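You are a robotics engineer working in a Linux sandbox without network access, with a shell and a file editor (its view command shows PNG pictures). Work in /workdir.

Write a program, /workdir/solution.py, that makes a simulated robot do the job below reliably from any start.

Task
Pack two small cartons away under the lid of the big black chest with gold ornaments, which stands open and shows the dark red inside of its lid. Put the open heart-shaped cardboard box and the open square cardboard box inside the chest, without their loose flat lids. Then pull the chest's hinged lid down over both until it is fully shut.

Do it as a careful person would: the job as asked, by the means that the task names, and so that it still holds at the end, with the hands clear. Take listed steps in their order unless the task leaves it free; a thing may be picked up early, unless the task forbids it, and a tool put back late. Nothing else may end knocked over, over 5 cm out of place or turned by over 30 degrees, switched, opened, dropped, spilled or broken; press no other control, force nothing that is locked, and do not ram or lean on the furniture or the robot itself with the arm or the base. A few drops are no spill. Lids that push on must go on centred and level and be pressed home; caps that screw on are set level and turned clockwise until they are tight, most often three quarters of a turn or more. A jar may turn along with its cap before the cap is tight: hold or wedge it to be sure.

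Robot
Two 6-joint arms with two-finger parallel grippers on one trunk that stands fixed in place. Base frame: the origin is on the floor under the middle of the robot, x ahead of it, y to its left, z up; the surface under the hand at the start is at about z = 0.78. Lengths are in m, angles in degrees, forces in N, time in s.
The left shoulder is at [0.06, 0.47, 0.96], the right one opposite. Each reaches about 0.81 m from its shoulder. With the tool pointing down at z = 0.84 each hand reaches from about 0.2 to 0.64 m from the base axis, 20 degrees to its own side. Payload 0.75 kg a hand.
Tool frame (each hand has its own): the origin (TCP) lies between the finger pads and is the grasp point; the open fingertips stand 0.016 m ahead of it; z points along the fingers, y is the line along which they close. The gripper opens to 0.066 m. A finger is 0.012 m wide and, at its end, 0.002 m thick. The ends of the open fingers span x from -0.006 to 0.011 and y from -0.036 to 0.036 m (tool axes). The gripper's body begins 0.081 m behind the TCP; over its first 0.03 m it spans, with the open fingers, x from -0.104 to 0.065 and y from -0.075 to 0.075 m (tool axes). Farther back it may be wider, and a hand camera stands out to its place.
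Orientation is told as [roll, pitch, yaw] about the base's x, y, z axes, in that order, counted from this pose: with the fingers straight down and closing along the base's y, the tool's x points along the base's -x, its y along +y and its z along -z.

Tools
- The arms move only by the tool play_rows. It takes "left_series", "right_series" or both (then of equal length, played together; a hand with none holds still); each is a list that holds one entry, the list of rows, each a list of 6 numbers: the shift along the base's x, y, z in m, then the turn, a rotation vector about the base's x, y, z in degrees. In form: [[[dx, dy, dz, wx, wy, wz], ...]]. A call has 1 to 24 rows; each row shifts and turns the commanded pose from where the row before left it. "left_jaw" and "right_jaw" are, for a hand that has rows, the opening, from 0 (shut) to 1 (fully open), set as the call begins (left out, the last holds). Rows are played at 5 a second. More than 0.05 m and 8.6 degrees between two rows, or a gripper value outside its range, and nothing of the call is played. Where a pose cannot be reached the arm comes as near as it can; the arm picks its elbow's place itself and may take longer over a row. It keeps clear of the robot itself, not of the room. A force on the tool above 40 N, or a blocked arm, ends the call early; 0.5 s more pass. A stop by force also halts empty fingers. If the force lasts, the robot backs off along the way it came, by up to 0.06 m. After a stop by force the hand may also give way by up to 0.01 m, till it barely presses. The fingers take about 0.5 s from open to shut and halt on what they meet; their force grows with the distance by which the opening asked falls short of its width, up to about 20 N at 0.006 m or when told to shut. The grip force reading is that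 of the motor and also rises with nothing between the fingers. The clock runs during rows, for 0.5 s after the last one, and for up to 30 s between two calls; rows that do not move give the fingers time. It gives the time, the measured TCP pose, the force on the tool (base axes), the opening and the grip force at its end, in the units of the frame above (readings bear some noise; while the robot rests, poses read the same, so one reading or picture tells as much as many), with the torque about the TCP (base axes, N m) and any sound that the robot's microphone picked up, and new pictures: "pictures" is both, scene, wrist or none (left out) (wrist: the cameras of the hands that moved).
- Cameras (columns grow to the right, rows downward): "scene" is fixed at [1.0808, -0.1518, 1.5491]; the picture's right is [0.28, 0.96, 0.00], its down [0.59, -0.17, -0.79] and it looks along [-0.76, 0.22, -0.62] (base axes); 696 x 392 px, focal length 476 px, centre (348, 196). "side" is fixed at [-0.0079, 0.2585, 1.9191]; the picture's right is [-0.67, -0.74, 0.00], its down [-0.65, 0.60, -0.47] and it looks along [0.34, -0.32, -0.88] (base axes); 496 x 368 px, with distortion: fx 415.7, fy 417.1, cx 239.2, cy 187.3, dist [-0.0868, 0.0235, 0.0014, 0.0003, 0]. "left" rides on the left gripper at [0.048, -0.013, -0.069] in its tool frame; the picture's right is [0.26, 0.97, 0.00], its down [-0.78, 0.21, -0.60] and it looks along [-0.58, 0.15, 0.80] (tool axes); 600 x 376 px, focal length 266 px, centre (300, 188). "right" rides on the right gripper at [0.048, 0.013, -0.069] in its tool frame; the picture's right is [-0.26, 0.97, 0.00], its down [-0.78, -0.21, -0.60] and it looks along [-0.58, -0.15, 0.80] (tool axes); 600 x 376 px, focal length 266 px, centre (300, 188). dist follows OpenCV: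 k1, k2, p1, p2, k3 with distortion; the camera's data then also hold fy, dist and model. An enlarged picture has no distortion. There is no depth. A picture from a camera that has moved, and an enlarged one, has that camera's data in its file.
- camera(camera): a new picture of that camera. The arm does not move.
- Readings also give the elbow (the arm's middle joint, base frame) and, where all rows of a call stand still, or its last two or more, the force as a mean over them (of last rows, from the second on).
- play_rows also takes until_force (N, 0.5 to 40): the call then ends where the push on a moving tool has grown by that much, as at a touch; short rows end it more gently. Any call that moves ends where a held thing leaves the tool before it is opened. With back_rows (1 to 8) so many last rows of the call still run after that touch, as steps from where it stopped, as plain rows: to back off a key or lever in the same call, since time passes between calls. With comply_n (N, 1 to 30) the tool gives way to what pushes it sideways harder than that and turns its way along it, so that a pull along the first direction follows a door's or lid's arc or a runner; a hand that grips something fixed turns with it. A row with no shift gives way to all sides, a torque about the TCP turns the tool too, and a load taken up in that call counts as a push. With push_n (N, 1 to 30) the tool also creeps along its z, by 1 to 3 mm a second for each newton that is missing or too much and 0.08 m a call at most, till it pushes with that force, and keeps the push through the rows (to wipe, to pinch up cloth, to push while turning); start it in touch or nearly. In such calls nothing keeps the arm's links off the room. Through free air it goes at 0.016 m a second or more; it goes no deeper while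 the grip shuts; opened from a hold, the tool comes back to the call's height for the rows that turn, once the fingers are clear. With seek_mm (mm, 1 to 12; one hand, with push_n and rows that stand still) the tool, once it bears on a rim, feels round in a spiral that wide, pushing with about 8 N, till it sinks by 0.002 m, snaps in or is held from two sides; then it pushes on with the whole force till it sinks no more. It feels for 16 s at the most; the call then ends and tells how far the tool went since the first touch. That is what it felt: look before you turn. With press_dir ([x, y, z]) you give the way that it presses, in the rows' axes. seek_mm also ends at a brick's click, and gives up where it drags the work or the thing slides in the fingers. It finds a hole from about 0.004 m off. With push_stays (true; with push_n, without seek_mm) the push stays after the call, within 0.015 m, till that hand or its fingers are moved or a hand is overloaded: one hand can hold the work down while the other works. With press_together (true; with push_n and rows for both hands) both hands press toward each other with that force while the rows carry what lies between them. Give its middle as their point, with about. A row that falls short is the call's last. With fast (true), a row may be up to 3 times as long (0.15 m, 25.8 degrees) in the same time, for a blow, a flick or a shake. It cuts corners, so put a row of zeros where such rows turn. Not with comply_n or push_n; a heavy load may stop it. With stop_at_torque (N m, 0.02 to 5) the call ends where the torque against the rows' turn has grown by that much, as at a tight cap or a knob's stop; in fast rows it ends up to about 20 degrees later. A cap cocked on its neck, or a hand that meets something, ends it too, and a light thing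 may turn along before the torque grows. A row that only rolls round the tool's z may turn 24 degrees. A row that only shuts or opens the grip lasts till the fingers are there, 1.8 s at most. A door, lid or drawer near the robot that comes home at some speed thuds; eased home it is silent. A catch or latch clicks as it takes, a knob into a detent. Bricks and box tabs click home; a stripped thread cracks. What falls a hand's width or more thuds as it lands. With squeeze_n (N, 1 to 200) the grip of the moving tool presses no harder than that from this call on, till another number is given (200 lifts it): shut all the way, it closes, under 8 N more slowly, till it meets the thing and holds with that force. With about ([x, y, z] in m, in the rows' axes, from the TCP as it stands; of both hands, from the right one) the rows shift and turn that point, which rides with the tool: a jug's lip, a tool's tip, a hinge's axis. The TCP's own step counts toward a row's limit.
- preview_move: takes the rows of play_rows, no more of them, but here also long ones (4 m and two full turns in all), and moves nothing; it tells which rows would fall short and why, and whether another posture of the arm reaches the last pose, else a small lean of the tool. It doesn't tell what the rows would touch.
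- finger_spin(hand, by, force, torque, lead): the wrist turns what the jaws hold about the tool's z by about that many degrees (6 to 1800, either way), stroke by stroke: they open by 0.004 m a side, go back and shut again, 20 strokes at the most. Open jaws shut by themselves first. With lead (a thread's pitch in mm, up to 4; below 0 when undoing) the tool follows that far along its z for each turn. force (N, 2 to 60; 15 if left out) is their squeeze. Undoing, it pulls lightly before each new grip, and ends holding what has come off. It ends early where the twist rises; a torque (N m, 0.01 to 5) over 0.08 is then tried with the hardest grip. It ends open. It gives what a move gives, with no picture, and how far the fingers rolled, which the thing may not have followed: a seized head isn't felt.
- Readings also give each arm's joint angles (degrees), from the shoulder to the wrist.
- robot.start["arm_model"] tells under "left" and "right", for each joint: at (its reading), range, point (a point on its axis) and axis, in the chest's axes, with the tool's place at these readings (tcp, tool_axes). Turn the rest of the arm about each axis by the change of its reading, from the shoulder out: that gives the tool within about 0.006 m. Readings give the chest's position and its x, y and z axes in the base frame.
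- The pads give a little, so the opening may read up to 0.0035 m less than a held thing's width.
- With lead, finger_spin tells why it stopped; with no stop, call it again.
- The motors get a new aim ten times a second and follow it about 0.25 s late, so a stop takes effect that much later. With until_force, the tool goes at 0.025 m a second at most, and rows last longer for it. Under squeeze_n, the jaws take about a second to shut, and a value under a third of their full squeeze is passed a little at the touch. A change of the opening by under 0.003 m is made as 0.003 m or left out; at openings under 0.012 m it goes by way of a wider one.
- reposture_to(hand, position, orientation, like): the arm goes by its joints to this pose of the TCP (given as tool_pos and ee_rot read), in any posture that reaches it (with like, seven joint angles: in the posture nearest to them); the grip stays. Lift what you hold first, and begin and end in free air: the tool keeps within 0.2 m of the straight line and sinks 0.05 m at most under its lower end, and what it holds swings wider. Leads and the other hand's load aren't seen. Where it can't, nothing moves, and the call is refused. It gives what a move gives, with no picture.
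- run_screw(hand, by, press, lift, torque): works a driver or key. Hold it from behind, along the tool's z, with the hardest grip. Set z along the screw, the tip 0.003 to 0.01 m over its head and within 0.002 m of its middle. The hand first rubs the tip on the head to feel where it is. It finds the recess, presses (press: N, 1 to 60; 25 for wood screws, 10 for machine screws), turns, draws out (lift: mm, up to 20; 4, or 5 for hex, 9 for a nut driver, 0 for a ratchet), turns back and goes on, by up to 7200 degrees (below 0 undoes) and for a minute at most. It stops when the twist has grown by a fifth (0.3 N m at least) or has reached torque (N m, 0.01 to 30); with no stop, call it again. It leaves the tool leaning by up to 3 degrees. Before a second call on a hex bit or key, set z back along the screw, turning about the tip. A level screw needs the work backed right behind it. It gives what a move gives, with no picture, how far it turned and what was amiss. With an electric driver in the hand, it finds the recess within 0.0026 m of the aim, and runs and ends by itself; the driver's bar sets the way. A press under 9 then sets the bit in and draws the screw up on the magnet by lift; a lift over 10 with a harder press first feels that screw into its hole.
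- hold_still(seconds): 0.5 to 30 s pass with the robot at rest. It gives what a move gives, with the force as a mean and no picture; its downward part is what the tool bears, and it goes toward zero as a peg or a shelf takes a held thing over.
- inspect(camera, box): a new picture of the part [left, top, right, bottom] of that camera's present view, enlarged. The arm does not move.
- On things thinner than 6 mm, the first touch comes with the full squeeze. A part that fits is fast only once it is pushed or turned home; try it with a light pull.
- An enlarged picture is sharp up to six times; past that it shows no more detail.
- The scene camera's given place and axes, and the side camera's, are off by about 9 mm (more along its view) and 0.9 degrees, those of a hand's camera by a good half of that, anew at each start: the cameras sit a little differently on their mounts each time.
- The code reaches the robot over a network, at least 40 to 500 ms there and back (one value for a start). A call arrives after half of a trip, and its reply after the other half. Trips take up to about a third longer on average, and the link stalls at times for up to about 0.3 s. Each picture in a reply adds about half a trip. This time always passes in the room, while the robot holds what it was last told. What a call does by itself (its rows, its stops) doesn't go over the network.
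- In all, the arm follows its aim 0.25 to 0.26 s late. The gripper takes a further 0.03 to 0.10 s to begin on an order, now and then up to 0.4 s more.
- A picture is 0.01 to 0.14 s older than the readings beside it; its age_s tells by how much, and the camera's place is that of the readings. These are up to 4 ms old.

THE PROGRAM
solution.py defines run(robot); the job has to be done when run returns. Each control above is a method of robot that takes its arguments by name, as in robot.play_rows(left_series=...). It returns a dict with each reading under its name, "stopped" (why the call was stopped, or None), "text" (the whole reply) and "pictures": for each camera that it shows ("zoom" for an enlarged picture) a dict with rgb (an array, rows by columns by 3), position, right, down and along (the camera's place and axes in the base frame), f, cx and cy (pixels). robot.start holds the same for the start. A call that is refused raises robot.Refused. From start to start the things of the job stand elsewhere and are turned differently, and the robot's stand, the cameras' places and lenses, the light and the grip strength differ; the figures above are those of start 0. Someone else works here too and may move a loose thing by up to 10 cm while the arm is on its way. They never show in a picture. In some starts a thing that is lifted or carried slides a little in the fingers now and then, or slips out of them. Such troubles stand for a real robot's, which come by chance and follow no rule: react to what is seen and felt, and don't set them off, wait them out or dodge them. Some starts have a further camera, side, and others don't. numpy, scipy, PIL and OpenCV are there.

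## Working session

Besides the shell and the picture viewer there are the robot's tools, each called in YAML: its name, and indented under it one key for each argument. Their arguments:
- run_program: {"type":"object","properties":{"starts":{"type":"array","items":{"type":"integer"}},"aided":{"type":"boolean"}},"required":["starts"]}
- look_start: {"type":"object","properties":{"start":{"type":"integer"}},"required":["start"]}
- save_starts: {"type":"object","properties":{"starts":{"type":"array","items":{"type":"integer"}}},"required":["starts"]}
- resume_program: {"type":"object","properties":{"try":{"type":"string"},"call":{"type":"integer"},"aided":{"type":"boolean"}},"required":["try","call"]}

Start 0 reads:
time: 0.0
left_tool_pos: [0.3008, 0.4695, 1.1747]
left_ee_rot: [0.1, 0.3, 0.1]
left_contact_force: [0.4, 0.2, -0.5]
left_ft_torque: [-0.06, 0.01, 0.0]
left_gripper_width: 0.066
left_finger_force: 0.1
left_joint angles: [0.2, -18.1, 0.0, 86.5, -0.1, 112.1, 0.2]
left_elbow: [0.023, 0.4701, 1.2642]
right_tool_pos: [0.2534, -0.1412, 1.1784]
right_ee_rot: [-0.6, 0.3, 0.0]
right_contact_force: [-0.4, 0.8, 1.0]
right_ft_torque: [0.01, 0.04, 0.0]
right_gripper_width: 0.066
right_finger_force: 0.1
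right_joint angles: [59.5, 11.1, 0.0, 52.1, 0.0, 117.5, 59.5]
right_elbow: [0.1189, -0.3701, 1.2429]
chest position: [-0.0002, 0.0, 0.9601]
chest axes: [[1.0, -0.0002, 0.0], [0.0002, 1.0, 0.0], [0.0, 0.0, 1.0]]
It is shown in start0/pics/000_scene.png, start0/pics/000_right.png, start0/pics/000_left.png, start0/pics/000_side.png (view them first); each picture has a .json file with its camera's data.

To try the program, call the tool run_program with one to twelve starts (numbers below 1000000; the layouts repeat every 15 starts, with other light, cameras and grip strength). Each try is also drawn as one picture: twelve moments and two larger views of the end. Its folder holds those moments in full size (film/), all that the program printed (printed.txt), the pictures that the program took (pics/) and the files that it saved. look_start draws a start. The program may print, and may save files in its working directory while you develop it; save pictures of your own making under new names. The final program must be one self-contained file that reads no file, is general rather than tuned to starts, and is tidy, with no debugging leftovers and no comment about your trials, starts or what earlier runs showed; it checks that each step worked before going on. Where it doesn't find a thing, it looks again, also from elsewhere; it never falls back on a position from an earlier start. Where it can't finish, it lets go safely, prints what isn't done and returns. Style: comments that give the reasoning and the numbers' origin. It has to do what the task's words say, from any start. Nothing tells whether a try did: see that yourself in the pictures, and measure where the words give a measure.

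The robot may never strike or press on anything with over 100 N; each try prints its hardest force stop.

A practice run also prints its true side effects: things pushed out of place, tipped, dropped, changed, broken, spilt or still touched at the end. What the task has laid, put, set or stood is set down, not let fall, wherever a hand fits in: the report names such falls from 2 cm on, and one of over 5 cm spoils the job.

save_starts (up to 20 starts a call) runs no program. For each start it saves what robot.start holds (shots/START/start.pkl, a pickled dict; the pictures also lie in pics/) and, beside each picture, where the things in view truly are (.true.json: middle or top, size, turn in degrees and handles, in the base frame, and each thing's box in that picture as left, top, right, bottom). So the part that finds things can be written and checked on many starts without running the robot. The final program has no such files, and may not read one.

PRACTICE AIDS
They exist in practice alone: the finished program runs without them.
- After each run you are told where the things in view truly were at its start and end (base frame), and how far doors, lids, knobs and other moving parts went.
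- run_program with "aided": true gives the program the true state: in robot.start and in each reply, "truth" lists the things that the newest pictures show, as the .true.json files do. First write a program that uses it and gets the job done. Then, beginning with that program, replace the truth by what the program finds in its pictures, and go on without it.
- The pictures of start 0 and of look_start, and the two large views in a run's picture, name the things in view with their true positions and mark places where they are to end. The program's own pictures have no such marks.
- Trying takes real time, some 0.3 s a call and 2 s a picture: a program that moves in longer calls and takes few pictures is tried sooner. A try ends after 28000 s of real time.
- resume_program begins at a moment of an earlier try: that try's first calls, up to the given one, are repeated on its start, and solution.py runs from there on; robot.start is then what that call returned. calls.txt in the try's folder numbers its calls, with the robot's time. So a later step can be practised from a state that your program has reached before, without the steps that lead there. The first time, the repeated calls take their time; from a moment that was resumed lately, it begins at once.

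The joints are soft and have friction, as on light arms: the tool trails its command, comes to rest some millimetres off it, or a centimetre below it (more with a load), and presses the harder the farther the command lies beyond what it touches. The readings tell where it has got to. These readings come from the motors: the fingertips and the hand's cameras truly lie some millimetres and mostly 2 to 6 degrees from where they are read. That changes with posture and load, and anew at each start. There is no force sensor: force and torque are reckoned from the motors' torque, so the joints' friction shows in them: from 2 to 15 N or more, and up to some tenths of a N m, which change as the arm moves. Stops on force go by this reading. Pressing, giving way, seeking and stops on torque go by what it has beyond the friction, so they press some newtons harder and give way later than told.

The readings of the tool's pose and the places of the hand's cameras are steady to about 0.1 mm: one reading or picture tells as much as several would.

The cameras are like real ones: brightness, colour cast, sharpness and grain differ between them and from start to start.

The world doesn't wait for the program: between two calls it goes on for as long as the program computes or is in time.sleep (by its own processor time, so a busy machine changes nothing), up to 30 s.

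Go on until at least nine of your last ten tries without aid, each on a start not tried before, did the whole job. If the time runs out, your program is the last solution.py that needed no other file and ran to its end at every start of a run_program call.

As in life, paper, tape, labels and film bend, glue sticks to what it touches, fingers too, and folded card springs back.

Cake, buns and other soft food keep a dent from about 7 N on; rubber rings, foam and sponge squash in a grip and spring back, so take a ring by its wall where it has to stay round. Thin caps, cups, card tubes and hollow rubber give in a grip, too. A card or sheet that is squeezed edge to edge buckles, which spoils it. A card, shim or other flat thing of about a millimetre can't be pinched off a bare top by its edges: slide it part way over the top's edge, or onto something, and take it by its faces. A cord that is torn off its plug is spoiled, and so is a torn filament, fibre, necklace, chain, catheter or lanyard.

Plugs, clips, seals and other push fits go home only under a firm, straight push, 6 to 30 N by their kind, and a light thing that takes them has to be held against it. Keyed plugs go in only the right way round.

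```bash
cd /workdir; ls -laR . | head -50; cat start0/pics/*.json; nproc; free -g; python3 -V; pip list 2>/dev/null
```

```text
.:
total 16
drwxr-xr-x  4 agent agent 4096 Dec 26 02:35 .
drwxr-xr-x 22 root  root  4096 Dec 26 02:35 ..
drwxr-xr-x  2 agent agent 4096 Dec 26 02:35 pics
drwxr-xr-x  3 agent agent 4096 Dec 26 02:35 start0

./pics:
total 8
drwxr-xr-x 2 agent agent 4096 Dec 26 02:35 .
drwxr-xr-x 4 agent agent 4096 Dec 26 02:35 ..

./start0:
total 12
drwxr-xr-x 3 agent agent 4096 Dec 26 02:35 .
drwxr-xr-x 4 agent agent 4096 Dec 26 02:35 ..
drwxr-xr-x 2 agent agent 4096 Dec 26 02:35 pics

./start0/pics:
total 1352
drwxr-xr-x 2 agent agent   4096 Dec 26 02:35 .
drwxr-xr-x 3 agent agent   4096 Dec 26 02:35 ..
-rw-r--r-- 1 agent agent    196 Jan  1  1970 000_left.json
-rw-r--r-- 1 agent agent 306008 Jan  1  1970 000_left.png
-rw-r--r-- 1 agent agent    198 Jan  1  1970 000_right.json
-rw-r--r-- 1 agent agent 307952 Jan  1  1970 000_right.png
-rw-r--r-- 1 agent agent    197 Jan  1  1970 000_scene.json
-rw-r--r-- 1 agent agent 401643 Jan  1  1970 000_scene.png
-rw-r--r-- 1 agent agent    278 Jan  1  1970 000_side.json
-rw-r--r-- 1 agent agent 332073 Jan  1  1970 000_side.png
{"position": [0.2529, 0.457, 1.2449], "right": [-0.2564, 0.9666, 0.0034], "down": [0.7787, 0.2045, 0.593], "along": [0.5725, 0.1548, -0.8052], "f": 265.6, "cx": 300.0, "cy": 188.0, "age_s": 0.022}{"position": [0.205, -0.1271, 1.2482], "right": [0.2564, 0.9665, -0.011], "down": [0.7787, -0.1999, 0.5947], "along": [0.5726, -0.161, -0.8039], "f": 265.6, "cx": 300.0, "cy": 188.0, "age_s": 0.017}{"position": [1.0808, -0.1518, 1.5491], "right": [0.2818, 0.9595, 0.0], "down": [0.5911, -0.1736, -0.7877], "along": [-0.7558, 0.222, -0.6161], "f": 475.9, "cx": 348.0, "cy": 196.0, "age_s": 0.036}{"position": [-0.0079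, 0.2585, 1.9191], "right": [-0.6749, -0.7379, 0.0], "down": [-0.6525, 0.5968, -0.4669], "along": [0.3445, -0.3151, -0.8843], "f": 415.7, "cx": 239.2, "cy": 187.3, "fy": 417.1, "dist": [-0.0868, 0.0235, 0.0014, 0.0003, 0], "model": "radial", "age_s": 0.025}2
               total        used        free      shared  buff/cache   available
Mem:               3           0           3           0           0           3
Swap:              0           0           0
Python 3.13.15
```

View /workdir/start0/pics/000_scene.png

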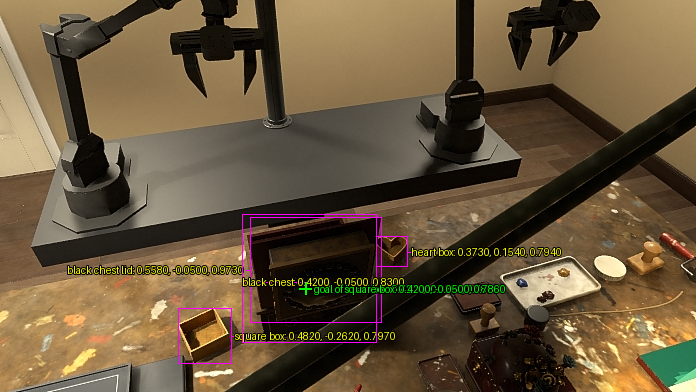

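View /workdir/start0/pics/000_right.png

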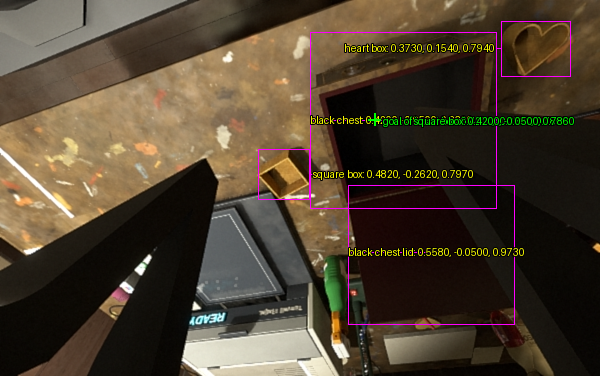

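View /workdir/start0/pics/000_left.png

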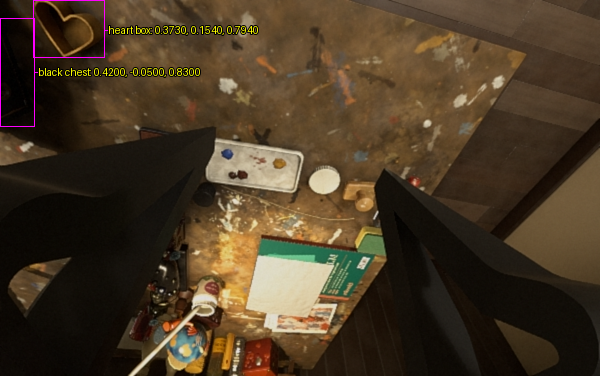

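View /workdir/start0/pics/000_side.png

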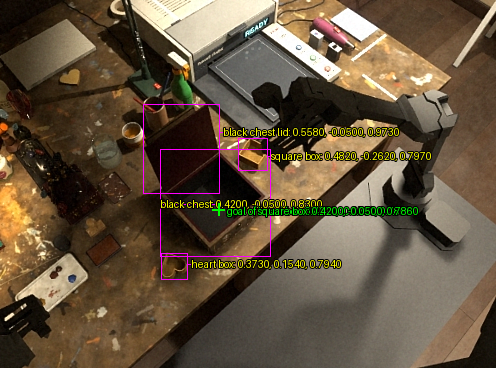

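save_starts:
  starts: [0,1,2,3,4,5,6,7,8,9,10,11,12,13,14]

```text
shots/0: start.pkl, pics/000_scene.true.json, pics/000_right.true.json, pics/000_left.true.json, pics/000_side.true.json
shots/1: start.pkl, pics/000_scene.true.json, pics/000_right.true.json, pics/000_left.true.json, pics/000_side.true.json
shots/2: start.pkl, pics/000_scene.true.json, pics/000_right.true.json, pics/000_left.true.json, pics/000_side.true.json
shots/3: start.pkl, pics/000_scene.true.json, pics/000_right.true.json, pics/000_left.true.json, pics/000_side.true.json
shots/4: start.pkl, pics/000_scene.true.json, pics/000_right.true.json, pics/000_left.true.json, pics/000_side.true.json
shots/5: start.pkl, pics/000_scene.true.json, pics/000_right.true.json, pics/000_left.true.json, pics/000_side.true.json
shots/6: start.pkl, pics/000_scene.true.json, pics/000_right.true.json, pics/000_left.true.json, pics/000_side.true.json
shots/7: start.pkl, pics/000_scene.true.json, pics/000_right.true.json, pics/000_left.true.json, pics/000_side.true.json
shots/8: start.pkl, pics/000_scene.true.json, pics/000_right.true.json, pics/000_left.true.json, pics/000_side.true.json
shots/9: start.pkl, pics/000_scene.true.json, pics/000_right.true.json, pics/000_left.true.json, pics/000_side.true.json
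shots/10: start.pkl, pics/000_scene.true.json, pics/000_right.true.json, pics/000_left.true.json, pics/000_side.true.json
shots/11: start.pkl, pics/000_scene.true.json, pics/000_right.true.json, pics/000_left.true.json, pics/000_side.true.json
shots/12: start.pkl, pics/000_scene.true.json, pics/000_right.true.json, pics/000_left.true.json, pics/000_side.true.json
shots/13: start.pkl, pics/000_scene.true.json, pics/000_right.true.json, pics/000_left.true.json, pics/000_side.true.json
shots/14: start.pkl, pics/000_scene.true.json, pics/000_right.true.json, pics/000_left.true.json, pics/000_side.true.json
```

```bash
cd /workdir; cat shots/0/pics/000_scene.true.json; echo; cat shots/0/pics/000_right.true.json; echo; python3 -c "
import pickle, numpy as np
s=pickle.load(open('shots/0/start.pkl','rb'))
for k,v in s.items():
    if k=='pictures':
        for c,p in v.items(): print(c,{a:(b.shape if hasattr(b,'shape') and b.size>10 else b) for a,b in p.items()})
    else: print(repr(k),v)
"
```

```text
{"time_s": 0.0, "things": [{"name": "heart box", "centre": [0.373, 0.154, 0.794], "size": [0.072, 0.067, 0.028], "yaw": 75.0, "tilt": 0, "foot_top_z": [0.78, 0.808], "box": [376, 236, 407, 266]}, {"name": "black chest", "top": [0.42, -0.05, 0.786], "size": [0.184, 0.174], "yaw": -90.0}, {"name": "square box", "centre": [0.482, -0.262, 0.797], "size": [0.072, 0.072, 0.035], "yaw": 107.0, "tilt": 0, "foot_top_z": [0.78, 0.815], "box": [178, 308, 231, 363]}, {"name": "black chest lid", "centre": [0.558, -0.05, 0.973], "handles": [[0.555, -0.05, 1.072]], "moves": "turns", "axis": [0.0, 1.0, 0.0], "pivot": [0.518, -0.05, 0.88], "now": 100.0, "shut_open": [0.0, 100.0], "box": [250, 217, 381, 322]}, {"name": "black chest", "centre": [0.42, -0.05, 0.83], "size": [0.222, 0.212, 0.1], "yaw":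 -90.0, "tilt": 0, "foot_top_z": [0.78, 0.88], "box": [242, 214, 376, 342]}]}
{"time_s": 0.0, "things": [{"name": "heart box", "centre": [0.373, 0.154, 0.794], "size": [0.072, 0.067, 0.028], "yaw": 75.0, "tilt": 0, "foot_top_z": [0.78, 0.808], "box": [501, 21, 570, 76]}, {"name": "black chest", "top": [0.42, -0.05, 0.786], "size": [0.184, 0.174], "yaw": -90.0}, {"name": "square box", "centre": [0.482, -0.262, 0.797], "size": [0.072, 0.072, 0.035], "yaw": 107.0, "tilt": 0, "foot_top_z": [0.78, 0.815], "box": [258, 149, 309, 199]}, {"name": "black chest lid", "centre": [0.558, -0.05, 0.973], "handles": [[0.555, -0.05, 1.072]], "moves": "turns", "axis": [0.0, 1.0, 0.0], "pivot": [0.518, -0.05, 0.88], "now": 100.0, "shut_open": [0.0, 100.0], "box": [348, 185, 514, 324]}, {"name": "black chest", "centre": [0.42, -0.05, 0.83], "size": [0.222, 0.212, 0.1], "yaw": -90.0, "tilt": 0, "foot_top_z": [0.78, 0.88], "box": [310, 32, 496, 208]}]}
'stopped' None
'text' time: 0.0
left_tool_pos: [0.3008, 0.4695, 1.1747]
left_ee_rot: [0.1, 0.3, 0.1]
left_contact_force: [0.4, 0.2, -0.5]
left_ft_torque: [-0.06, 0.01, 0.0]
left_gripper_width: 0.066
left_finger_force: 0.1
left_joint angles: [0.2, -18.1, 0.0, 86.5, -0.1, 112.1, 0.2]
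left_elbow: [0.023, 0.4701, 1.2642]
right_tool_pos: [0.2534, -0.1412, 1.1784]
right_ee_rot: [-0.6, 0.3, 0.0]
right_contact_force: [-0.4, 0.8, 1.0]
right_ft_torque: [0.01, 0.04, 0.0]
right_gripper_width: 0.066
right_finger_force: 0.1
right_joint angles: [59.5, 11.1, 0.0, 52.1, 0.0, 117.5, 59.5]
right_elbow: [0.1189, -0.3701, 1.2429]
chest position: [-0.0002, 0.0, 0.9601]
chest axes: [[1.0, -0.0002, 0.0], [0.0002, 1.0, 0.0], [0.0, 0.0, 1.0]]
'time' 0.0
'left_tool_pos' [0.3008, 0.4695, 1.1747]
'left_ee_rot' [0.1, 0.3, 0.1]
'left_contact_force' [0.4, 0.2, -0.5]
'left_ft_torque' [-0.06, 0.01, 0.0]
'left_gripper_width' 0.066
'left_finger_force' 0.1
'left_joint angles' [0.2, -18.1, 0.0, 86.5, -0.1, 112.1, 0.2]
'left_elbow' [0.023, 0.4701, 1.2642]
'right_tool_pos' [0.2534, -0.1412, 1.1784]
'right_ee_rot' [-0.6, 0.3, 0.0]
'right_contact_force' [-0.4, 0.8, 1.0]
'right_ft_torque' [0.01, 0.04, 0.0]
'right_gripper_width' 0.066
'right_finger_force' 0.1
'right_joint angles' [59.5, 11.1, 0.0, 52.1, 0.0, 117.5, 59.5]
'right_elbow' [0.1189, -0.3701, 1.2429]
'chest position' [-0.0002, 0.0, 0.9601]
'chest axes' [[1.0, -0.0002, 0.0], [0.0002, 1.0, 0.0], [0.0, 0.0, 1.0]]
scene {'position': array([ 1.0808, -0.1518,  1.5491]), 'right': array([0.2818, 0.9595, 0.    ]), 'down': array([ 0.5911, -0.1736, -0.7877]), 'along': array([-0.7558,  0.222 , -0.6161]), 'f': 475.9, 'cx': 348.0, 'cy': 196.0, 'age_s': 0.036, 'rgb': (392, 696, 3)}
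right {'position': array([ 0.205 , -0.1271,  1.2482]), 'right': array([ 0.2564,  0.9665, -0.011 ]), 'down': array([ 0.7787, -0.1999,  0.5947]), 'along': array([ 0.5726, -0.161 , -0.8039]), 'f': 265.6, 'cx': 300.0, 'cy': 188.0, 'age_s': 0.017, 'rgb': (376, 600, 3)}
left {'position': array([0.2529, 0.457 , 1.2449]), 'right': array([-0.2564,  0.9666,  0.0034]), 'down': array([0.7787, 0.2045, 0.593 ]), 'along': array([ 0.5725,  0.1548, -0.8052]), 'f': 265.6, 'cx': 300.0, 'cy': 188.0, 'age_s': 0.022, 'rgb': (376, 600, 3)}
side {'position': array([-0.0079,  0.2585,  1.9191]), 'right': array([-0.6749, -0.7379,  0.    ]), 'down': array([-0.6525,  0.5968, -0.4669]), 'along': array([ 0.3445, -0.3151, -0.8843]), 'f': 415.7, 'cx': 239.2, 'cy': 187.3, 'fy': 417.1, 'dist': array([-0.0868,  0.0235,  0.0014,  0.0003,  0.    ]), 'model': 'radial', 'age_s': 0.025, 'rgb': (368, 496, 3)}
'arm_model' {'left': {'at': [0.18, -18.14, 0.0, 86.46, -0.11, 112.05, 0.19], 'range': [[-175.0, 175.0], [-104.0, 70.0], [0.0, 0.0], [2.0, 178.0], [-175.0, 175.0], [-105.0, 126.0], [-175.0, 175.0]], 'point': [[0.06, 0.47, -0.0481], [0.06, 0.47, 0.0], [0.06, 0.47, 0.0], [0.0232, 0.4701, 0.3036], [0.209, 0.4695, 0.3775], [0.3019, 0.4692, 0.4145], [0.3013, 0.4694, 0.3097]], 'axis': [[0.0, 0.0, -1.0], [0.0032, 1.0, 0.0], [0.0, 0.0, 0.0], [0.0032, 1.0, 0.0], [-0.9292, 0.0029, -0.3695], [0.0024, 1.0, 0.0018], [0.0064, -0.0019, 1.0]], 'slides': [False, False, False, False, False, False, False], 'tcp': [0.3007, 0.4696, 0.2147], 'tool_axes': [[-1.0, -0.0017, 0.0056], [-0.0017, 1.0, 0.0019], [-0.0056, 0.0019, -1.0]]}, 'right': {'at': [59.53, 11.09, 0.0, 52.12, 0.01, 117.49, 59.46], 'range': [[-175.0, 175.0], [-104.0, 70.0], [0.0, 0.0], [2.0, 178.0], [-175.0, 175.0], [-105.0, 126.0], [-175.0, 175.0]], 'point': [[0.06,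 -0.47, -0.048], [0.06, -0.47, 0.0], [0.06, -0.47, 0.0], [0.1189, -0.3699, 0.283], [0.2094, -0.216, 0.3731], [0.2547, -0.1391, 0.4182], [0.254, -0.1402, 0.3134]], 'axis': [[0.0, 0.0, 1.0], [-0.8619, 0.5071, 0.0], [0.0, 0.0, 0.0], [-0.8619, 0.5071, 0.0], [0.4527, 0.7694, 0.4507], [-0.8619, 0.507, 0.0002], [-0.0064, -0.0105, -0.9999]], 'slides': [False, False, False, False, False, False, False], 'tcp': [0.2535, -0.1412, 0.2184], 'tool_axes': [[-1.0, -0.0004, 0.0056], [-0.0005, 0.9999, -0.0105], [-0.0056, -0.0105, -0.9999]]}}
```

```bash
cd /workdir; mkdir -p tools out; cat > tools/summ.py <<'E'
import json,pickle,glob,sys,numpy as np
for s in map(int,sys.argv[1:]):
    st=pickle.load(open(f'shots/{s}/start.pkl','rb'))
    things={}
    seen={}
    for c in st['pictures']:
        for t in json.load(open(f'shots/{s}/pics/000_{c}.true.json'))['things']:
            k=t['name']+('_top' if 'top' in t else '')
            things[k]=t; seen.setdefault(k,[]).append(c)
    print('==',s,list(st['pictures']),st['left_tool_pos'],st['right_tool_pos'],st['left_ee_rot'],st['right_ee_rot'],st['chest position'],st['chest axes'][0], np.round(st['pictures']['scene']['position'],2))
    for k,t in things.items():
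        print('   ',k,{a:b for a,b in t.items() if a not in('name','box','moves','tilt')},seen[k])
E
python3 tools/summ.py 0 1 2 3 4 5 6 7 8 9 10 11 12 13 14
cat > tools/mont.py <<'E'
import sys,cv2,numpy as np
out=sys.argv[1]; cols=int(sys.argv[2]); scale=float(sys.argv[3])
ims=[]
for f in sys.argv[4:]:
    im=cv2.imread(f)
    if im is None: continue
    im=cv2.resize(im,None,fx=scale,fy=scale,interpolation=cv2.INTER_AREA if scale<1 else cv2.INTER_CUBIC)
    cv2.putText(im,f[-34:],(3,12),0,0.4,(0,255,255),1)
    ims.append(im)
H=max(i.shape[0] for i in ims);W=max(i.shape[1] for i in ims)
rows=(len(ims)+cols-1)//cols
M=np.zeros((rows*H,cols*W,3),np.uint8)
for k,i in enumerate(ims):
    M[k//cols*H:k//cols*H+i.shape[0],k%cols*W:k%cols*W+i.shape[1]]=i
cv2.imwrite(out,M)
E
python3 tools/mont.py out/m1.png 3 0.9 $(for i in 0 1 2 3 4 5 6 7 8 9 10 11 12 13 14; do echo shots/$i/pics/000_scene.png; done)
python3 tools/mont.py out/m2.png 3 1 $(for i in 0 1 2 3 4 5 6 7 8 9 10 11 12 13 14; do echo shots/$i/pics/000_right.png; done)
```

```text
== 0 ['scene', 'right', 'left', 'side'] [0.3008, 0.4695, 1.1747] [0.2534, -0.1412, 1.1784] [0.1, 0.3, 0.1] [-0.6, 0.3, 0.0] [-0.0002, 0.0, 0.9601] [1.0, -0.0002, 0.0] [ 1.08 -0.15  1.55]
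    heart box {'centre': [0.373, 0.154, 0.794], 'size': [0.072, 0.067, 0.028], 'yaw': 75.0, 'foot_top_z': [0.78, 0.808]} ['scene', 'right', 'left', 'side']
    black chest_top {'top': [0.42, -0.05, 0.786], 'size': [0.184, 0.174], 'yaw': -90.0} ['scene', 'right', 'left', 'side']
    square box {'centre': [0.482, -0.262, 0.797], 'size': [0.072, 0.072, 0.035], 'yaw': 107.0, 'foot_top_z': [0.78, 0.815]} ['scene', 'right', 'left', 'side']
    black chest lid {'centre': [0.558, -0.05, 0.973], 'handles': [[0.555, -0.05, 1.072]], 'axis': [0.0, 1.0, 0.0], 'pivot': [0.518, -0.05, 0.88], 'now': 100.0, 'shut_open': [0.0, 100.0]} ['scene', 'right', 'left', 'side']
    black chest {'centre': [0.42, -0.05, 0.83], 'size': [0.222, 0.212, 0.1], 'yaw': -90.0, 'foot_top_z': [0.78, 0.88]} ['scene', 'right', 'left', 'side']
== 1 ['scene', 'right', 'left', 'side'] [0.2605, 0.1286, 1.1782] [0.2696, -0.1081, 1.1787] [0.6, 0.3, 0.0] [-0.5, 0.2, 0.1] [-0.0001, -0.0001, 0.9598] [1.0, -0.0002, 0.0] [ 0.81 -0.26  1.7 ]
    heart box {'centre': [0.351, 0.254, 0.794], 'size': [0.072, 0.067, 0.028], 'yaw': -45.0, 'foot_top_z': [0.78, 0.808]} ['scene', 'right', 'left', 'side']
    black chest_top {'top': [0.42, 0.0, 0.786], 'size': [0.184, 0.174], 'yaw': -90.0} ['scene', 'right', 'left', 'side']
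    square box {'centre': [0.465, -0.21, 0.797], 'size': [0.072, 0.072, 0.035], 'yaw': 38.0, 'foot_top_z': [0.78, 0.815]} ['scene', 'right', 'left', 'side']
    black chest lid {'centre': [0.558, 0.0, 0.973], 'handles': [[0.555, 0.0, 1.072]], 'axis': [0.0, 1.0, 0.0], 'pivot': [0.518, 0.0, 0.88], 'now': 100.0, 'shut_open': [0.0, 100.0]} ['scene', 'right', 'left', 'side']
    black chest {'centre': [0.42, 0.0, 0.83], 'size': [0.222, 0.212, 0.1], 'yaw': -90.0, 'foot_top_z': [0.78, 0.88]} ['scene', 'right', 'left', 'side']
== 2 ['scene', 'right', 'left', 'side'] [0.3072, 0.1785, 1.1786] [0.2724, -0.1006, 1.1779] [0.5, 0.3, 0.0] [-0.5, 0.3, 0.0] [-0.0001, -0.0001, 0.9601] [1.0, -0.0002, 0.0] [1.14 0.03 1.91]
    heart box {'centre': [0.483, 0.259, 0.794], 'size': [0.072, 0.067, 0.028], 'yaw': -119.0, 'foot_top_z': [0.78, 0.808]} ['scene', 'right', 'left', 'side']
    black chest_top {'top': [0.42, 0.05, 0.786], 'size': [0.184, 0.174], 'yaw': -90.0} ['scene', 'right', 'left', 'side']
    square box {'centre': [0.481, -0.159, 0.797], 'size': [0.072, 0.072, 0.035], 'yaw': -94.0, 'foot_top_z': [0.78, 0.815]} ['scene', 'right', 'left', 'side']
    black chest lid {'centre': [0.558, 0.05, 0.973], 'handles': [[0.555, 0.05, 1.072]], 'axis': [0.0, 1.0, 0.0], 'pivot': [0.518, 0.05, 0.88], 'now': 100.0, 'shut_open': [0.0, 100.0]} ['scene', 'right', 'left', 'side']
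    black chest {'centre': [0.42, 0.05, 0.83], 'size': [0.222, 0.212, 0.1], 'yaw': -90.0, 'foot_top_z': [0.78, 0.88]} ['scene', 'right', 'left', 'side']
== 3 ['scene', 'right', 'left', 'side'] [0.2621, 0.1249, 1.1781] [0.2595, -0.1301, 1.1784] [0.7, 0.3, -0.1] [-0.6, 0.3, 0.1] [-0.0001, 0.0, 0.9602] [1.0, -0.0002, 0.0] [ 0.91 -0.15  1.61]
    heart box {'centre': [0.41, 0.207, 0.794], 'size': [0.072, 0.067, 0.028], 'yaw': 176.0, 'foot_top_z': [0.78, 0.808]} ['scene', 'right', 'left', 'side']
    black chest_top {'top': [0.42, 0.0, 0.786], 'size': [0.184, 0.174], 'yaw': -90.0} ['scene', 'right', 'left', 'side']
    square box {'centre': [0.401, -0.259, 0.797], 'size': [0.072, 0.072, 0.035], 'yaw': -33.0, 'foot_top_z': [0.78, 0.815]} ['scene', 'right', 'left', 'side']
    black chest lid {'centre': [0.558, 0.0, 0.973], 'handles': [[0.555, 0.0, 1.072]], 'axis': [0.0, 1.0, 0.0], 'pivot': [0.518, 0.0, 0.88], 'now': 100.0, 'shut_open': [0.0, 100.0]} ['scene', 'right', 'left', 'side']
    black chest {'centre': [0.42, 0.0, 0.83], 'size': [0.222, 0.212, 0.1], 'yaw': -90.0, 'foot_top_z': [0.78, 0.88]} ['scene', 'right', 'left', 'side']
== 4 ['scene', 'right', 'left', 'side'] [0.3007, 0.47, 1.1772] [0.2533, -0.1408, 1.1794] [0.1, 0.5, -0.2] [-0.5, 0.2, 0.0] [-0.0001, -0.0002, 0.9598] [1.0, -0.0002, 0.0] [ 1.08 -0.25  1.59]
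    heart box {'centre': [0.482, 0.249, 0.794], 'size': [0.072, 0.067, 0.028], 'yaw': 164.0, 'foot_top_z': [0.78, 0.808]} ['scene', 'right', 'left', 'side']
    black chest_top {'top': [0.47, -0.05, 0.786], 'size': [0.184, 0.174], 'yaw': -90.0} ['scene', 'right', 'left', 'side']
    square box {'centre': [0.439, -0.335, 0.797], 'size': [0.072, 0.072, 0.035], 'yaw': -80.0, 'foot_top_z': [0.78, 0.815]} ['scene', 'right', 'left', 'side']
    black chest lid {'centre': [0.608, -0.05, 0.973], 'handles': [[0.605, -0.05, 1.072]], 'axis': [0.0, 1.0, 0.0], 'pivot': [0.568, -0.05, 0.88], 'now': 100.0, 'shut_open': [0.0, 100.0]} ['scene', 'right', 'left', 'side']
    black chest {'centre': [0.47, -0.05, 0.83], 'size': [0.222, 0.212, 0.1], 'yaw': -90.0, 'foot_top_z': [0.78, 0.88]} ['scene', 'right', 'left', 'side']
== 5 ['scene', 'right', 'left', 'side'] [0.2732, 0.2263, 1.1801] [0.3006, -0.4702, 1.1584] [0.2, 0.3, 0.0] [-0.1, 0.4, 0.1] [0.0002, -0.0, 0.9602] [1.0, 0.0, 0.0] [0.92 0.02 1.75]
    heart box {'centre': [0.48, 0.283, 0.794], 'size': [0.072, 0.067, 0.028], 'yaw': 126.0, 'foot_top_z': [0.78, 0.808]} ['scene', 'right', 'left', 'side']
    black chest_top {'top': [0.42, 0.1, 0.786], 'size': [0.184, 0.174], 'yaw': -90.0} ['scene', 'right', 'left', 'side']
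    square box {'centre': [0.321, -0.155, 0.797], 'size': [0.072, 0.072, 0.035], 'yaw': 28.0, 'foot_top_z': [0.78, 0.815]} ['scene', 'right', 'left', 'side']
    black chest lid {'centre': [0.558, 0.1, 0.973], 'handles': [[0.555, 0.1, 1.072]], 'axis': [0.0, 1.0, 0.0], 'pivot': [0.518, 0.1, 0.88], 'now': 100.0, 'shut_open': [0.0, 100.0]} ['scene', 'right', 'left', 'side']
    blank film {'centre': [0.365, -0.51, 0.78], 'corners': [[0.47, -0.659, 0.78], [0.47, -0.362, 0.78], [0.26, -0.362, 0.78], [0.26, -0.658, 0.78]], 'top_z': 0.781, 'own_corners': [[0.47, -0.362, 0.78], [0.26, -0.362, 0.78], [0.26, -0.658, 0.78], [0.47, -0.659, 0.78]], 'lies_open': 1.0} ['scene', 'right', 'left', 'side']
    black chest {'centre': [0.42, 0.1, 0.83], 'size': [0.222, 0.212, 0.1], 'yaw': -90.0, 'foot_top_z': [0.78, 0.88]} ['scene', 'right', 'left', 'side']
    power key {'centre': [0.55, -0.532, 0.831], 'handles': [[0.55, -0.532, 0.835]], 'axis': [0.0, 0.0, -1.0], 'now': -0.0, 'shut_open': [0.0, 0.002]} ['scene', 'right', 'left', 'side']
== 6 ['scene', 'right', 'left', 'side'] [0.2662, 0.1164, 1.179] [0.3005, -0.4703, 1.1583] [0.5, 0.3, -0.1] [0.0, 0.4, -0.2] [0.0001, -0.0002, 0.96] [1.0, 0.0, 0.0] [ 0.87 -0.11  1.75]
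    heart box {'centre': [0.379, 0.237, 0.794], 'size': [0.072, 0.067, 0.028], 'yaw': -95.0, 'foot_top_z': [0.78, 0.808]} ['scene', 'right', 'left', 'side']
    black chest_top {'top': [0.42, 0.05, 0.786], 'size': [0.184, 0.174], 'yaw': -90.0} ['scene', 'right', 'left', 'side']
    square box {'centre': [0.414, -0.258, 0.797], 'size': [0.072, 0.072, 0.035], 'yaw': 142.0, 'foot_top_z': [0.78, 0.815]} ['scene', 'right', 'left', 'side']
    black chest lid {'centre': [0.558, 0.05, 0.973], 'handles': [[0.555, 0.05, 1.072]], 'axis': [0.0, 1.0, 0.0], 'pivot': [0.518, 0.05, 0.88], 'now': 100.0, 'shut_open': [0.0, 100.0]} ['scene', 'right', 'left', 'side']
    blank film {'centre': [0.365, -0.56, 0.78], 'corners': [[0.47, -0.709, 0.78], [0.47, -0.412, 0.78], [0.26, -0.412, 0.78], [0.26, -0.708, 0.78]], 'top_z': 0.781, 'own_corners': [[0.47, -0.412, 0.78], [0.26, -0.412, 0.78], [0.26, -0.708, 0.78], [0.47, -0.709, 0.78]], 'lies_open': 1.0} ['scene', 'right', 'left', 'side']
    black chest {'centre': [0.42, 0.05, 0.83], 'size': [0.222, 0.212, 0.1], 'yaw': -90.0, 'foot_top_z': [0.78, 0.88]} ['scene', 'right', 'left', 'side']
    power key {'centre': [0.55, -0.582, 0.831], 'handles': [[0.55, -0.582, 0.835]], 'axis': [0.0, 0.0, -1.0], 'now': -0.0, 'shut_open': [0.0, 0.002]} ['scene', 'right', 'left', 'side']
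== 7 ['scene', 'right', 'left', 'side'] [0.2604, 0.1286, 1.1786] [0.2704, -0.1042, 1.1778] [0.6, 0.3, 0.0] [-0.6, 0.5, 0.3] [-0.0001, 0.0001, 0.9601] [1.0, 0.0, 0.0] [ 0.71 -0.53  1.6 ]
    heart box {'centre': [0.407, 0.304, 0.794], 'size': [0.072, 0.067, 0.028], 'yaw': 140.0, 'foot_top_z': [0.78, 0.808]} ['scene', 'right', 'left', 'side']
    black chest_top {'top': [0.42, 0.0, 0.786], 'size': [0.184, 0.174], 'yaw': -90.0} ['scene', 'right', 'left', 'side']
    square box {'centre': [0.42, -0.281, 0.797], 'size': [0.072, 0.072, 0.035], 'yaw': 180.0, 'foot_top_z': [0.78, 0.815]} ['scene', 'right', 'left', 'side']
    black chest lid {'centre': [0.558, 0.0, 0.973], 'handles': [[0.555, 0.0, 1.072]], 'axis': [0.0, 1.0, 0.0], 'pivot': [0.518, 0.0, 0.88], 'now': 100.0, 'shut_open': [0.0, 100.0]} ['scene', 'right', 'left', 'side']
    black chest {'centre': [0.42, 0.0, 0.83], 'size': [0.222, 0.212, 0.1], 'yaw': -90.0, 'foot_top_z': [0.78, 0.88]} ['scene', 'right', 'left', 'side']
== 8 ['scene', 'right', 'left', 'side'] [0.2719, 0.1021, 1.1782] [0.2696, -0.1079, 1.178] [0.6, 0.3, 0.0] [-0.7, 0.4, 0.0] [0.0001, -0.0, 0.9601] [1.0, 0.0, 0.0] [0.94 0.01 1.59]
    heart box {'centre': [0.366, 0.23, 0.794], 'size': [0.072, 0.067, 0.028], 'yaw': -176.0, 'foot_top_z': [0.78, 0.808]} ['scene', 'right', 'left', 'side']
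    black chest_top {'top': [0.42, 0.0, 0.786], 'size': [0.184, 0.174], 'yaw': -90.0} ['scene', 'right', 'left', 'side']
    square box {'centre': [0.435, -0.188, 0.797], 'size': [0.072, 0.072, 0.035], 'yaw': -134.0, 'foot_top_z': [0.78, 0.815]} ['scene', 'right', 'left', 'side']
    black chest lid {'centre': [0.558, 0.0, 0.973], 'handles': [[0.555, 0.0, 1.072]], 'axis': [0.0, 1.0, 0.0], 'pivot': [0.518, 0.0, 0.88], 'now': 100.0, 'shut_open': [0.0, 100.0]} ['scene', 'right', 'left', 'side']
    black chest {'centre': [0.42, 0.0, 0.83], 'size': [0.222, 0.212, 0.1], 'yaw': -90.0, 'foot_top_z': [0.78, 0.88]} ['scene', 'right', 'left', 'side']
== 9 ['scene', 'right', 'left', 'side'] [0.3, 0.4697, 1.1764] [0.2635, -0.1218, 1.1781] [0.1, 0.3, 0.2] [-0.6, 0.3, 0.0] [-0.0002, 0.0, 0.9599] [1.0, 0.0, 0.0] [ 0.72 -0.57  1.49]
    heart box {'centre': [0.435, 0.223, 0.794], 'size': [0.072, 0.067, 0.028], 'yaw': -28.0, 'foot_top_z': [0.78, 0.808]} ['scene', 'right', 'left', 'side']
    black chest_top {'top': [0.42, -0.05, 0.786], 'size': [0.184, 0.174], 'yaw': -90.0} ['scene', 'right', 'left', 'side']
    square box {'centre': [0.311, -0.255, 0.797], 'size': [0.072, 0.072, 0.035], 'yaw': -82.0, 'foot_top_z': [0.78, 0.815]} ['scene', 'right', 'left', 'side']
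    black chest lid {'centre': [0.558, -0.05, 0.973], 'handles': [[0.555, -0.05, 1.072]], 'axis': [0.0, 1.0, 0.0], 'pivot': [0.518, -0.05, 0.88], 'now': 100.0, 'shut_open': [0.0, 100.0]} ['scene', 'right', 'left', 'side']
    black chest {'centre': [0.42, -0.05, 0.83], 'size': [0.222, 0.212, 0.1], 'yaw': -90.0, 'foot_top_z': [0.78, 0.88]} ['scene', 'right', 'left', 'side']
== 10 ['scene', 'right', 'left', 'side'] [0.2704, 0.1076, 1.1785] [0.2696, -0.1076, 1.1781] [0.6, 0.4, -0.1] [-0.6, 0.3, 0.0] [0.0002, 0.0, 0.9602] [1.0, -0.0002, 0.0] [ 0.85 -0.03  1.67]
    heart box {'centre': [0.357, 0.171, 0.794], 'size': [0.072, 0.067, 0.028], 'yaw': -34.0, 'foot_top_z': [0.78, 0.808]} ['scene', 'right', 'left', 'side']
    black chest_top {'top': [0.42, 0.0, 0.786], 'size': [0.184, 0.174], 'yaw': -90.0} ['scene', 'right', 'left', 'side']
    square box {'centre': [0.426, -0.227, 0.797], 'size': [0.072, 0.072, 0.035], 'yaw': 50.0, 'foot_top_z': [0.78, 0.815]} ['scene', 'right', 'left', 'side']
    black chest lid {'centre': [0.558, 0.0, 0.973], 'handles': [[0.555, 0.0, 1.072]], 'axis': [0.0, 1.0, 0.0], 'pivot': [0.518, 0.0, 0.88], 'now': 100.0, 'shut_open': [0.0, 100.0]} ['scene', 'right', 'left', 'side']
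    black chest {'centre': [0.42, 0.0, 0.83], 'size': [0.222, 0.212, 0.1], 'yaw': -90.0, 'foot_top_z': [0.78, 0.88]} ['scene', 'right', 'left', 'side']
== 11 ['scene', 'right', 'left', 'side'] [0.2675, 0.1131, 1.1786] [0.255, -0.1391, 1.1784] [0.5, 0.3, 0.0] [-0.7, 0.2, 0.1] [-0.0, -0.0, 0.9601] [1.0, 0.0, 0.0] [ 0.7  -0.58  1.55]
    heart box {'centre': [0.437, 0.262, 0.794], 'size': [0.072, 0.067, 0.028], 'yaw': 76.0, 'foot_top_z': [0.78, 0.808]} ['scene', 'right', 'left', 'side']
    black chest_top {'top': [0.42, 0.0, 0.786], 'size': [0.184, 0.174], 'yaw': -90.0} ['scene', 'right', 'left', 'side']
    square box {'centre': [0.346, -0.282, 0.797], 'size': [0.072, 0.072, 0.035], 'yaw': 33.0, 'foot_top_z': [0.78, 0.815]} ['scene', 'right', 'left', 'side']
    black chest lid {'centre': [0.558, 0.0, 0.973], 'handles': [[0.555, 0.0, 1.072]], 'axis': [0.0, 1.0, 0.0], 'pivot': [0.518, 0.0, 0.88], 'now': 100.0, 'shut_open': [0.0, 100.0]} ['scene', 'right', 'left', 'side']
    black chest {'centre': [0.42, 0.0, 0.83], 'size': [0.222, 0.212, 0.1], 'yaw': -90.0, 'foot_top_z': [0.78, 0.88]} ['scene', 'right', 'left', 'side']
== 12 ['scene', 'right', 'left', 'side'] [0.2995, 0.1888, 1.179] [0.3003, -0.4704, 1.1584] [0.4, 0.5, -0.1] [0.0, 0.3, -0.2] [-0.0, 0.0001, 0.96] [1.0, 0.0, 0.0] [ 0.81 -0.55  1.68]
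    heart box {'centre': [0.415, 0.301, 0.794], 'size': [0.072, 0.067, 0.028], 'yaw': -149.0, 'foot_top_z': [0.78, 0.808]} ['scene', 'right', 'left', 'side']
    black chest_top {'top': [0.47, 0.05, 0.786], 'size': [0.184, 0.174], 'yaw': -90.0} ['scene', 'right', 'left', 'side']
    square box {'centre': [0.521, -0.177, 0.797], 'size': [0.072, 0.072, 0.035], 'yaw': -54.0, 'foot_top_z': [0.78, 0.815]} ['scene', 'right', 'left', 'side']
    black chest lid {'centre': [0.608, 0.05, 0.973], 'handles': [[0.605, 0.05, 1.072]], 'axis': [0.0, 1.0, 0.0], 'pivot': [0.568, 0.05, 0.88], 'now': 100.0, 'shut_open': [0.0, 100.0]} ['scene', 'right', 'left', 'side']
    blank film {'centre': [0.415, -0.56, 0.78], 'corners': [[0.52, -0.709, 0.78], [0.52, -0.412, 0.78], [0.31, -0.412, 0.78], [0.31, -0.708, 0.78]], 'top_z': 0.781, 'own_corners': [[0.52, -0.412, 0.78], [0.31, -0.412, 0.78], [0.31, -0.708, 0.78], [0.52, -0.709, 0.78]], 'lies_open': 1.0} ['scene', 'right', 'left', 'side']
    black chest {'centre': [0.47, 0.05, 0.83], 'size': [0.222, 0.212, 0.1], 'yaw': -90.0, 'foot_top_z': [0.78, 0.88]} ['scene', 'right', 'left', 'side']
== 13 ['scene', 'right', 'left', 'side'] [0.2632, 0.1225, 1.1785] [0.2706, -0.1053, 1.1782] [0.5, 0.4, -0.2] [-0.6, 0.3, 0.1] [0.0, -0.0001, 0.9602] [1.0, 0.0, 0.0] [0.41 0.71 1.52]
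    heart box {'centre': [0.418, 0.266, 0.794], 'size': [0.072, 0.067, 0.028], 'yaw': 129.0, 'foot_top_z': [0.78, 0.808]} ['scene', 'right', 'left', 'side']
    black chest_top {'top': [0.42, 0.0, 0.786], 'size': [0.184, 0.174], 'yaw': -90.0} ['scene', 'right', 'left', 'side']
    square box {'centre': [0.406, -0.274, 0.797], 'size': [0.072, 0.072, 0.035], 'yaw': -168.0, 'foot_top_z': [0.78, 0.815]} ['scene', 'right', 'left', 'side']
    black chest lid {'centre': [0.558, 0.0, 0.973], 'handles': [[0.555, 0.0, 1.072]], 'axis': [0.0, 1.0, 0.0], 'pivot': [0.518, 0.0, 0.88], 'now': 100.0, 'shut_open': [0.0, 100.0]} ['scene', 'right', 'left', 'side']
    black chest {'centre': [0.42, 0.0, 0.83], 'size': [0.222, 0.212, 0.1], 'yaw': -90.0, 'foot_top_z': [0.78, 0.88]} ['scene', 'right', 'left', 'side']
== 14 ['scene', 'right', 'left', 'side'] [0.2623, 0.1252, 1.178] [0.2579, -0.1338, 1.1786] [0.6, 0.3, -0.1] [-0.6, 0.2, 0.1] [-0.0, -0.0, 0.96] [1.0, -0.0002, 0.0] [0.45 0.62 1.52]
    heart box {'centre': [0.344, 0.18, 0.794], 'size': [0.072, 0.067, 0.028], 'yaw': 179.0, 'foot_top_z': [0.78, 0.808]} ['scene', 'right', 'left', 'side']
    black chest_top {'top': [0.42, 0.0, 0.786], 'size': [0.184, 0.174], 'yaw': -90.0} ['scene', 'right', 'left', 'side']
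    square box {'centre': [0.362, -0.196, 0.797], 'size': [0.072, 0.072, 0.035], 'yaw': 121.0, 'foot_top_z': [0.78, 0.815]} ['scene', 'right', 'left', 'side']
    black chest lid {'centre': [0.558, 0.0, 0.973], 'handles': [[0.555, 0.0, 1.072]], 'axis': [0.0, 1.0, 0.0], 'pivot': [0.518, 0.0, 0.88], 'now': 100.0, 'shut_open': [0.0, 100.0]} ['scene', 'right', 'left', 'side']
    black chest {'centre': [0.42, 0.0, 0.83], 'size': [0.222, 0.212, 0.1], 'yaw': -90.0, 'foot_top_z': [0.78, 0.88]} ['scene', 'right', 'left', 'side']
```

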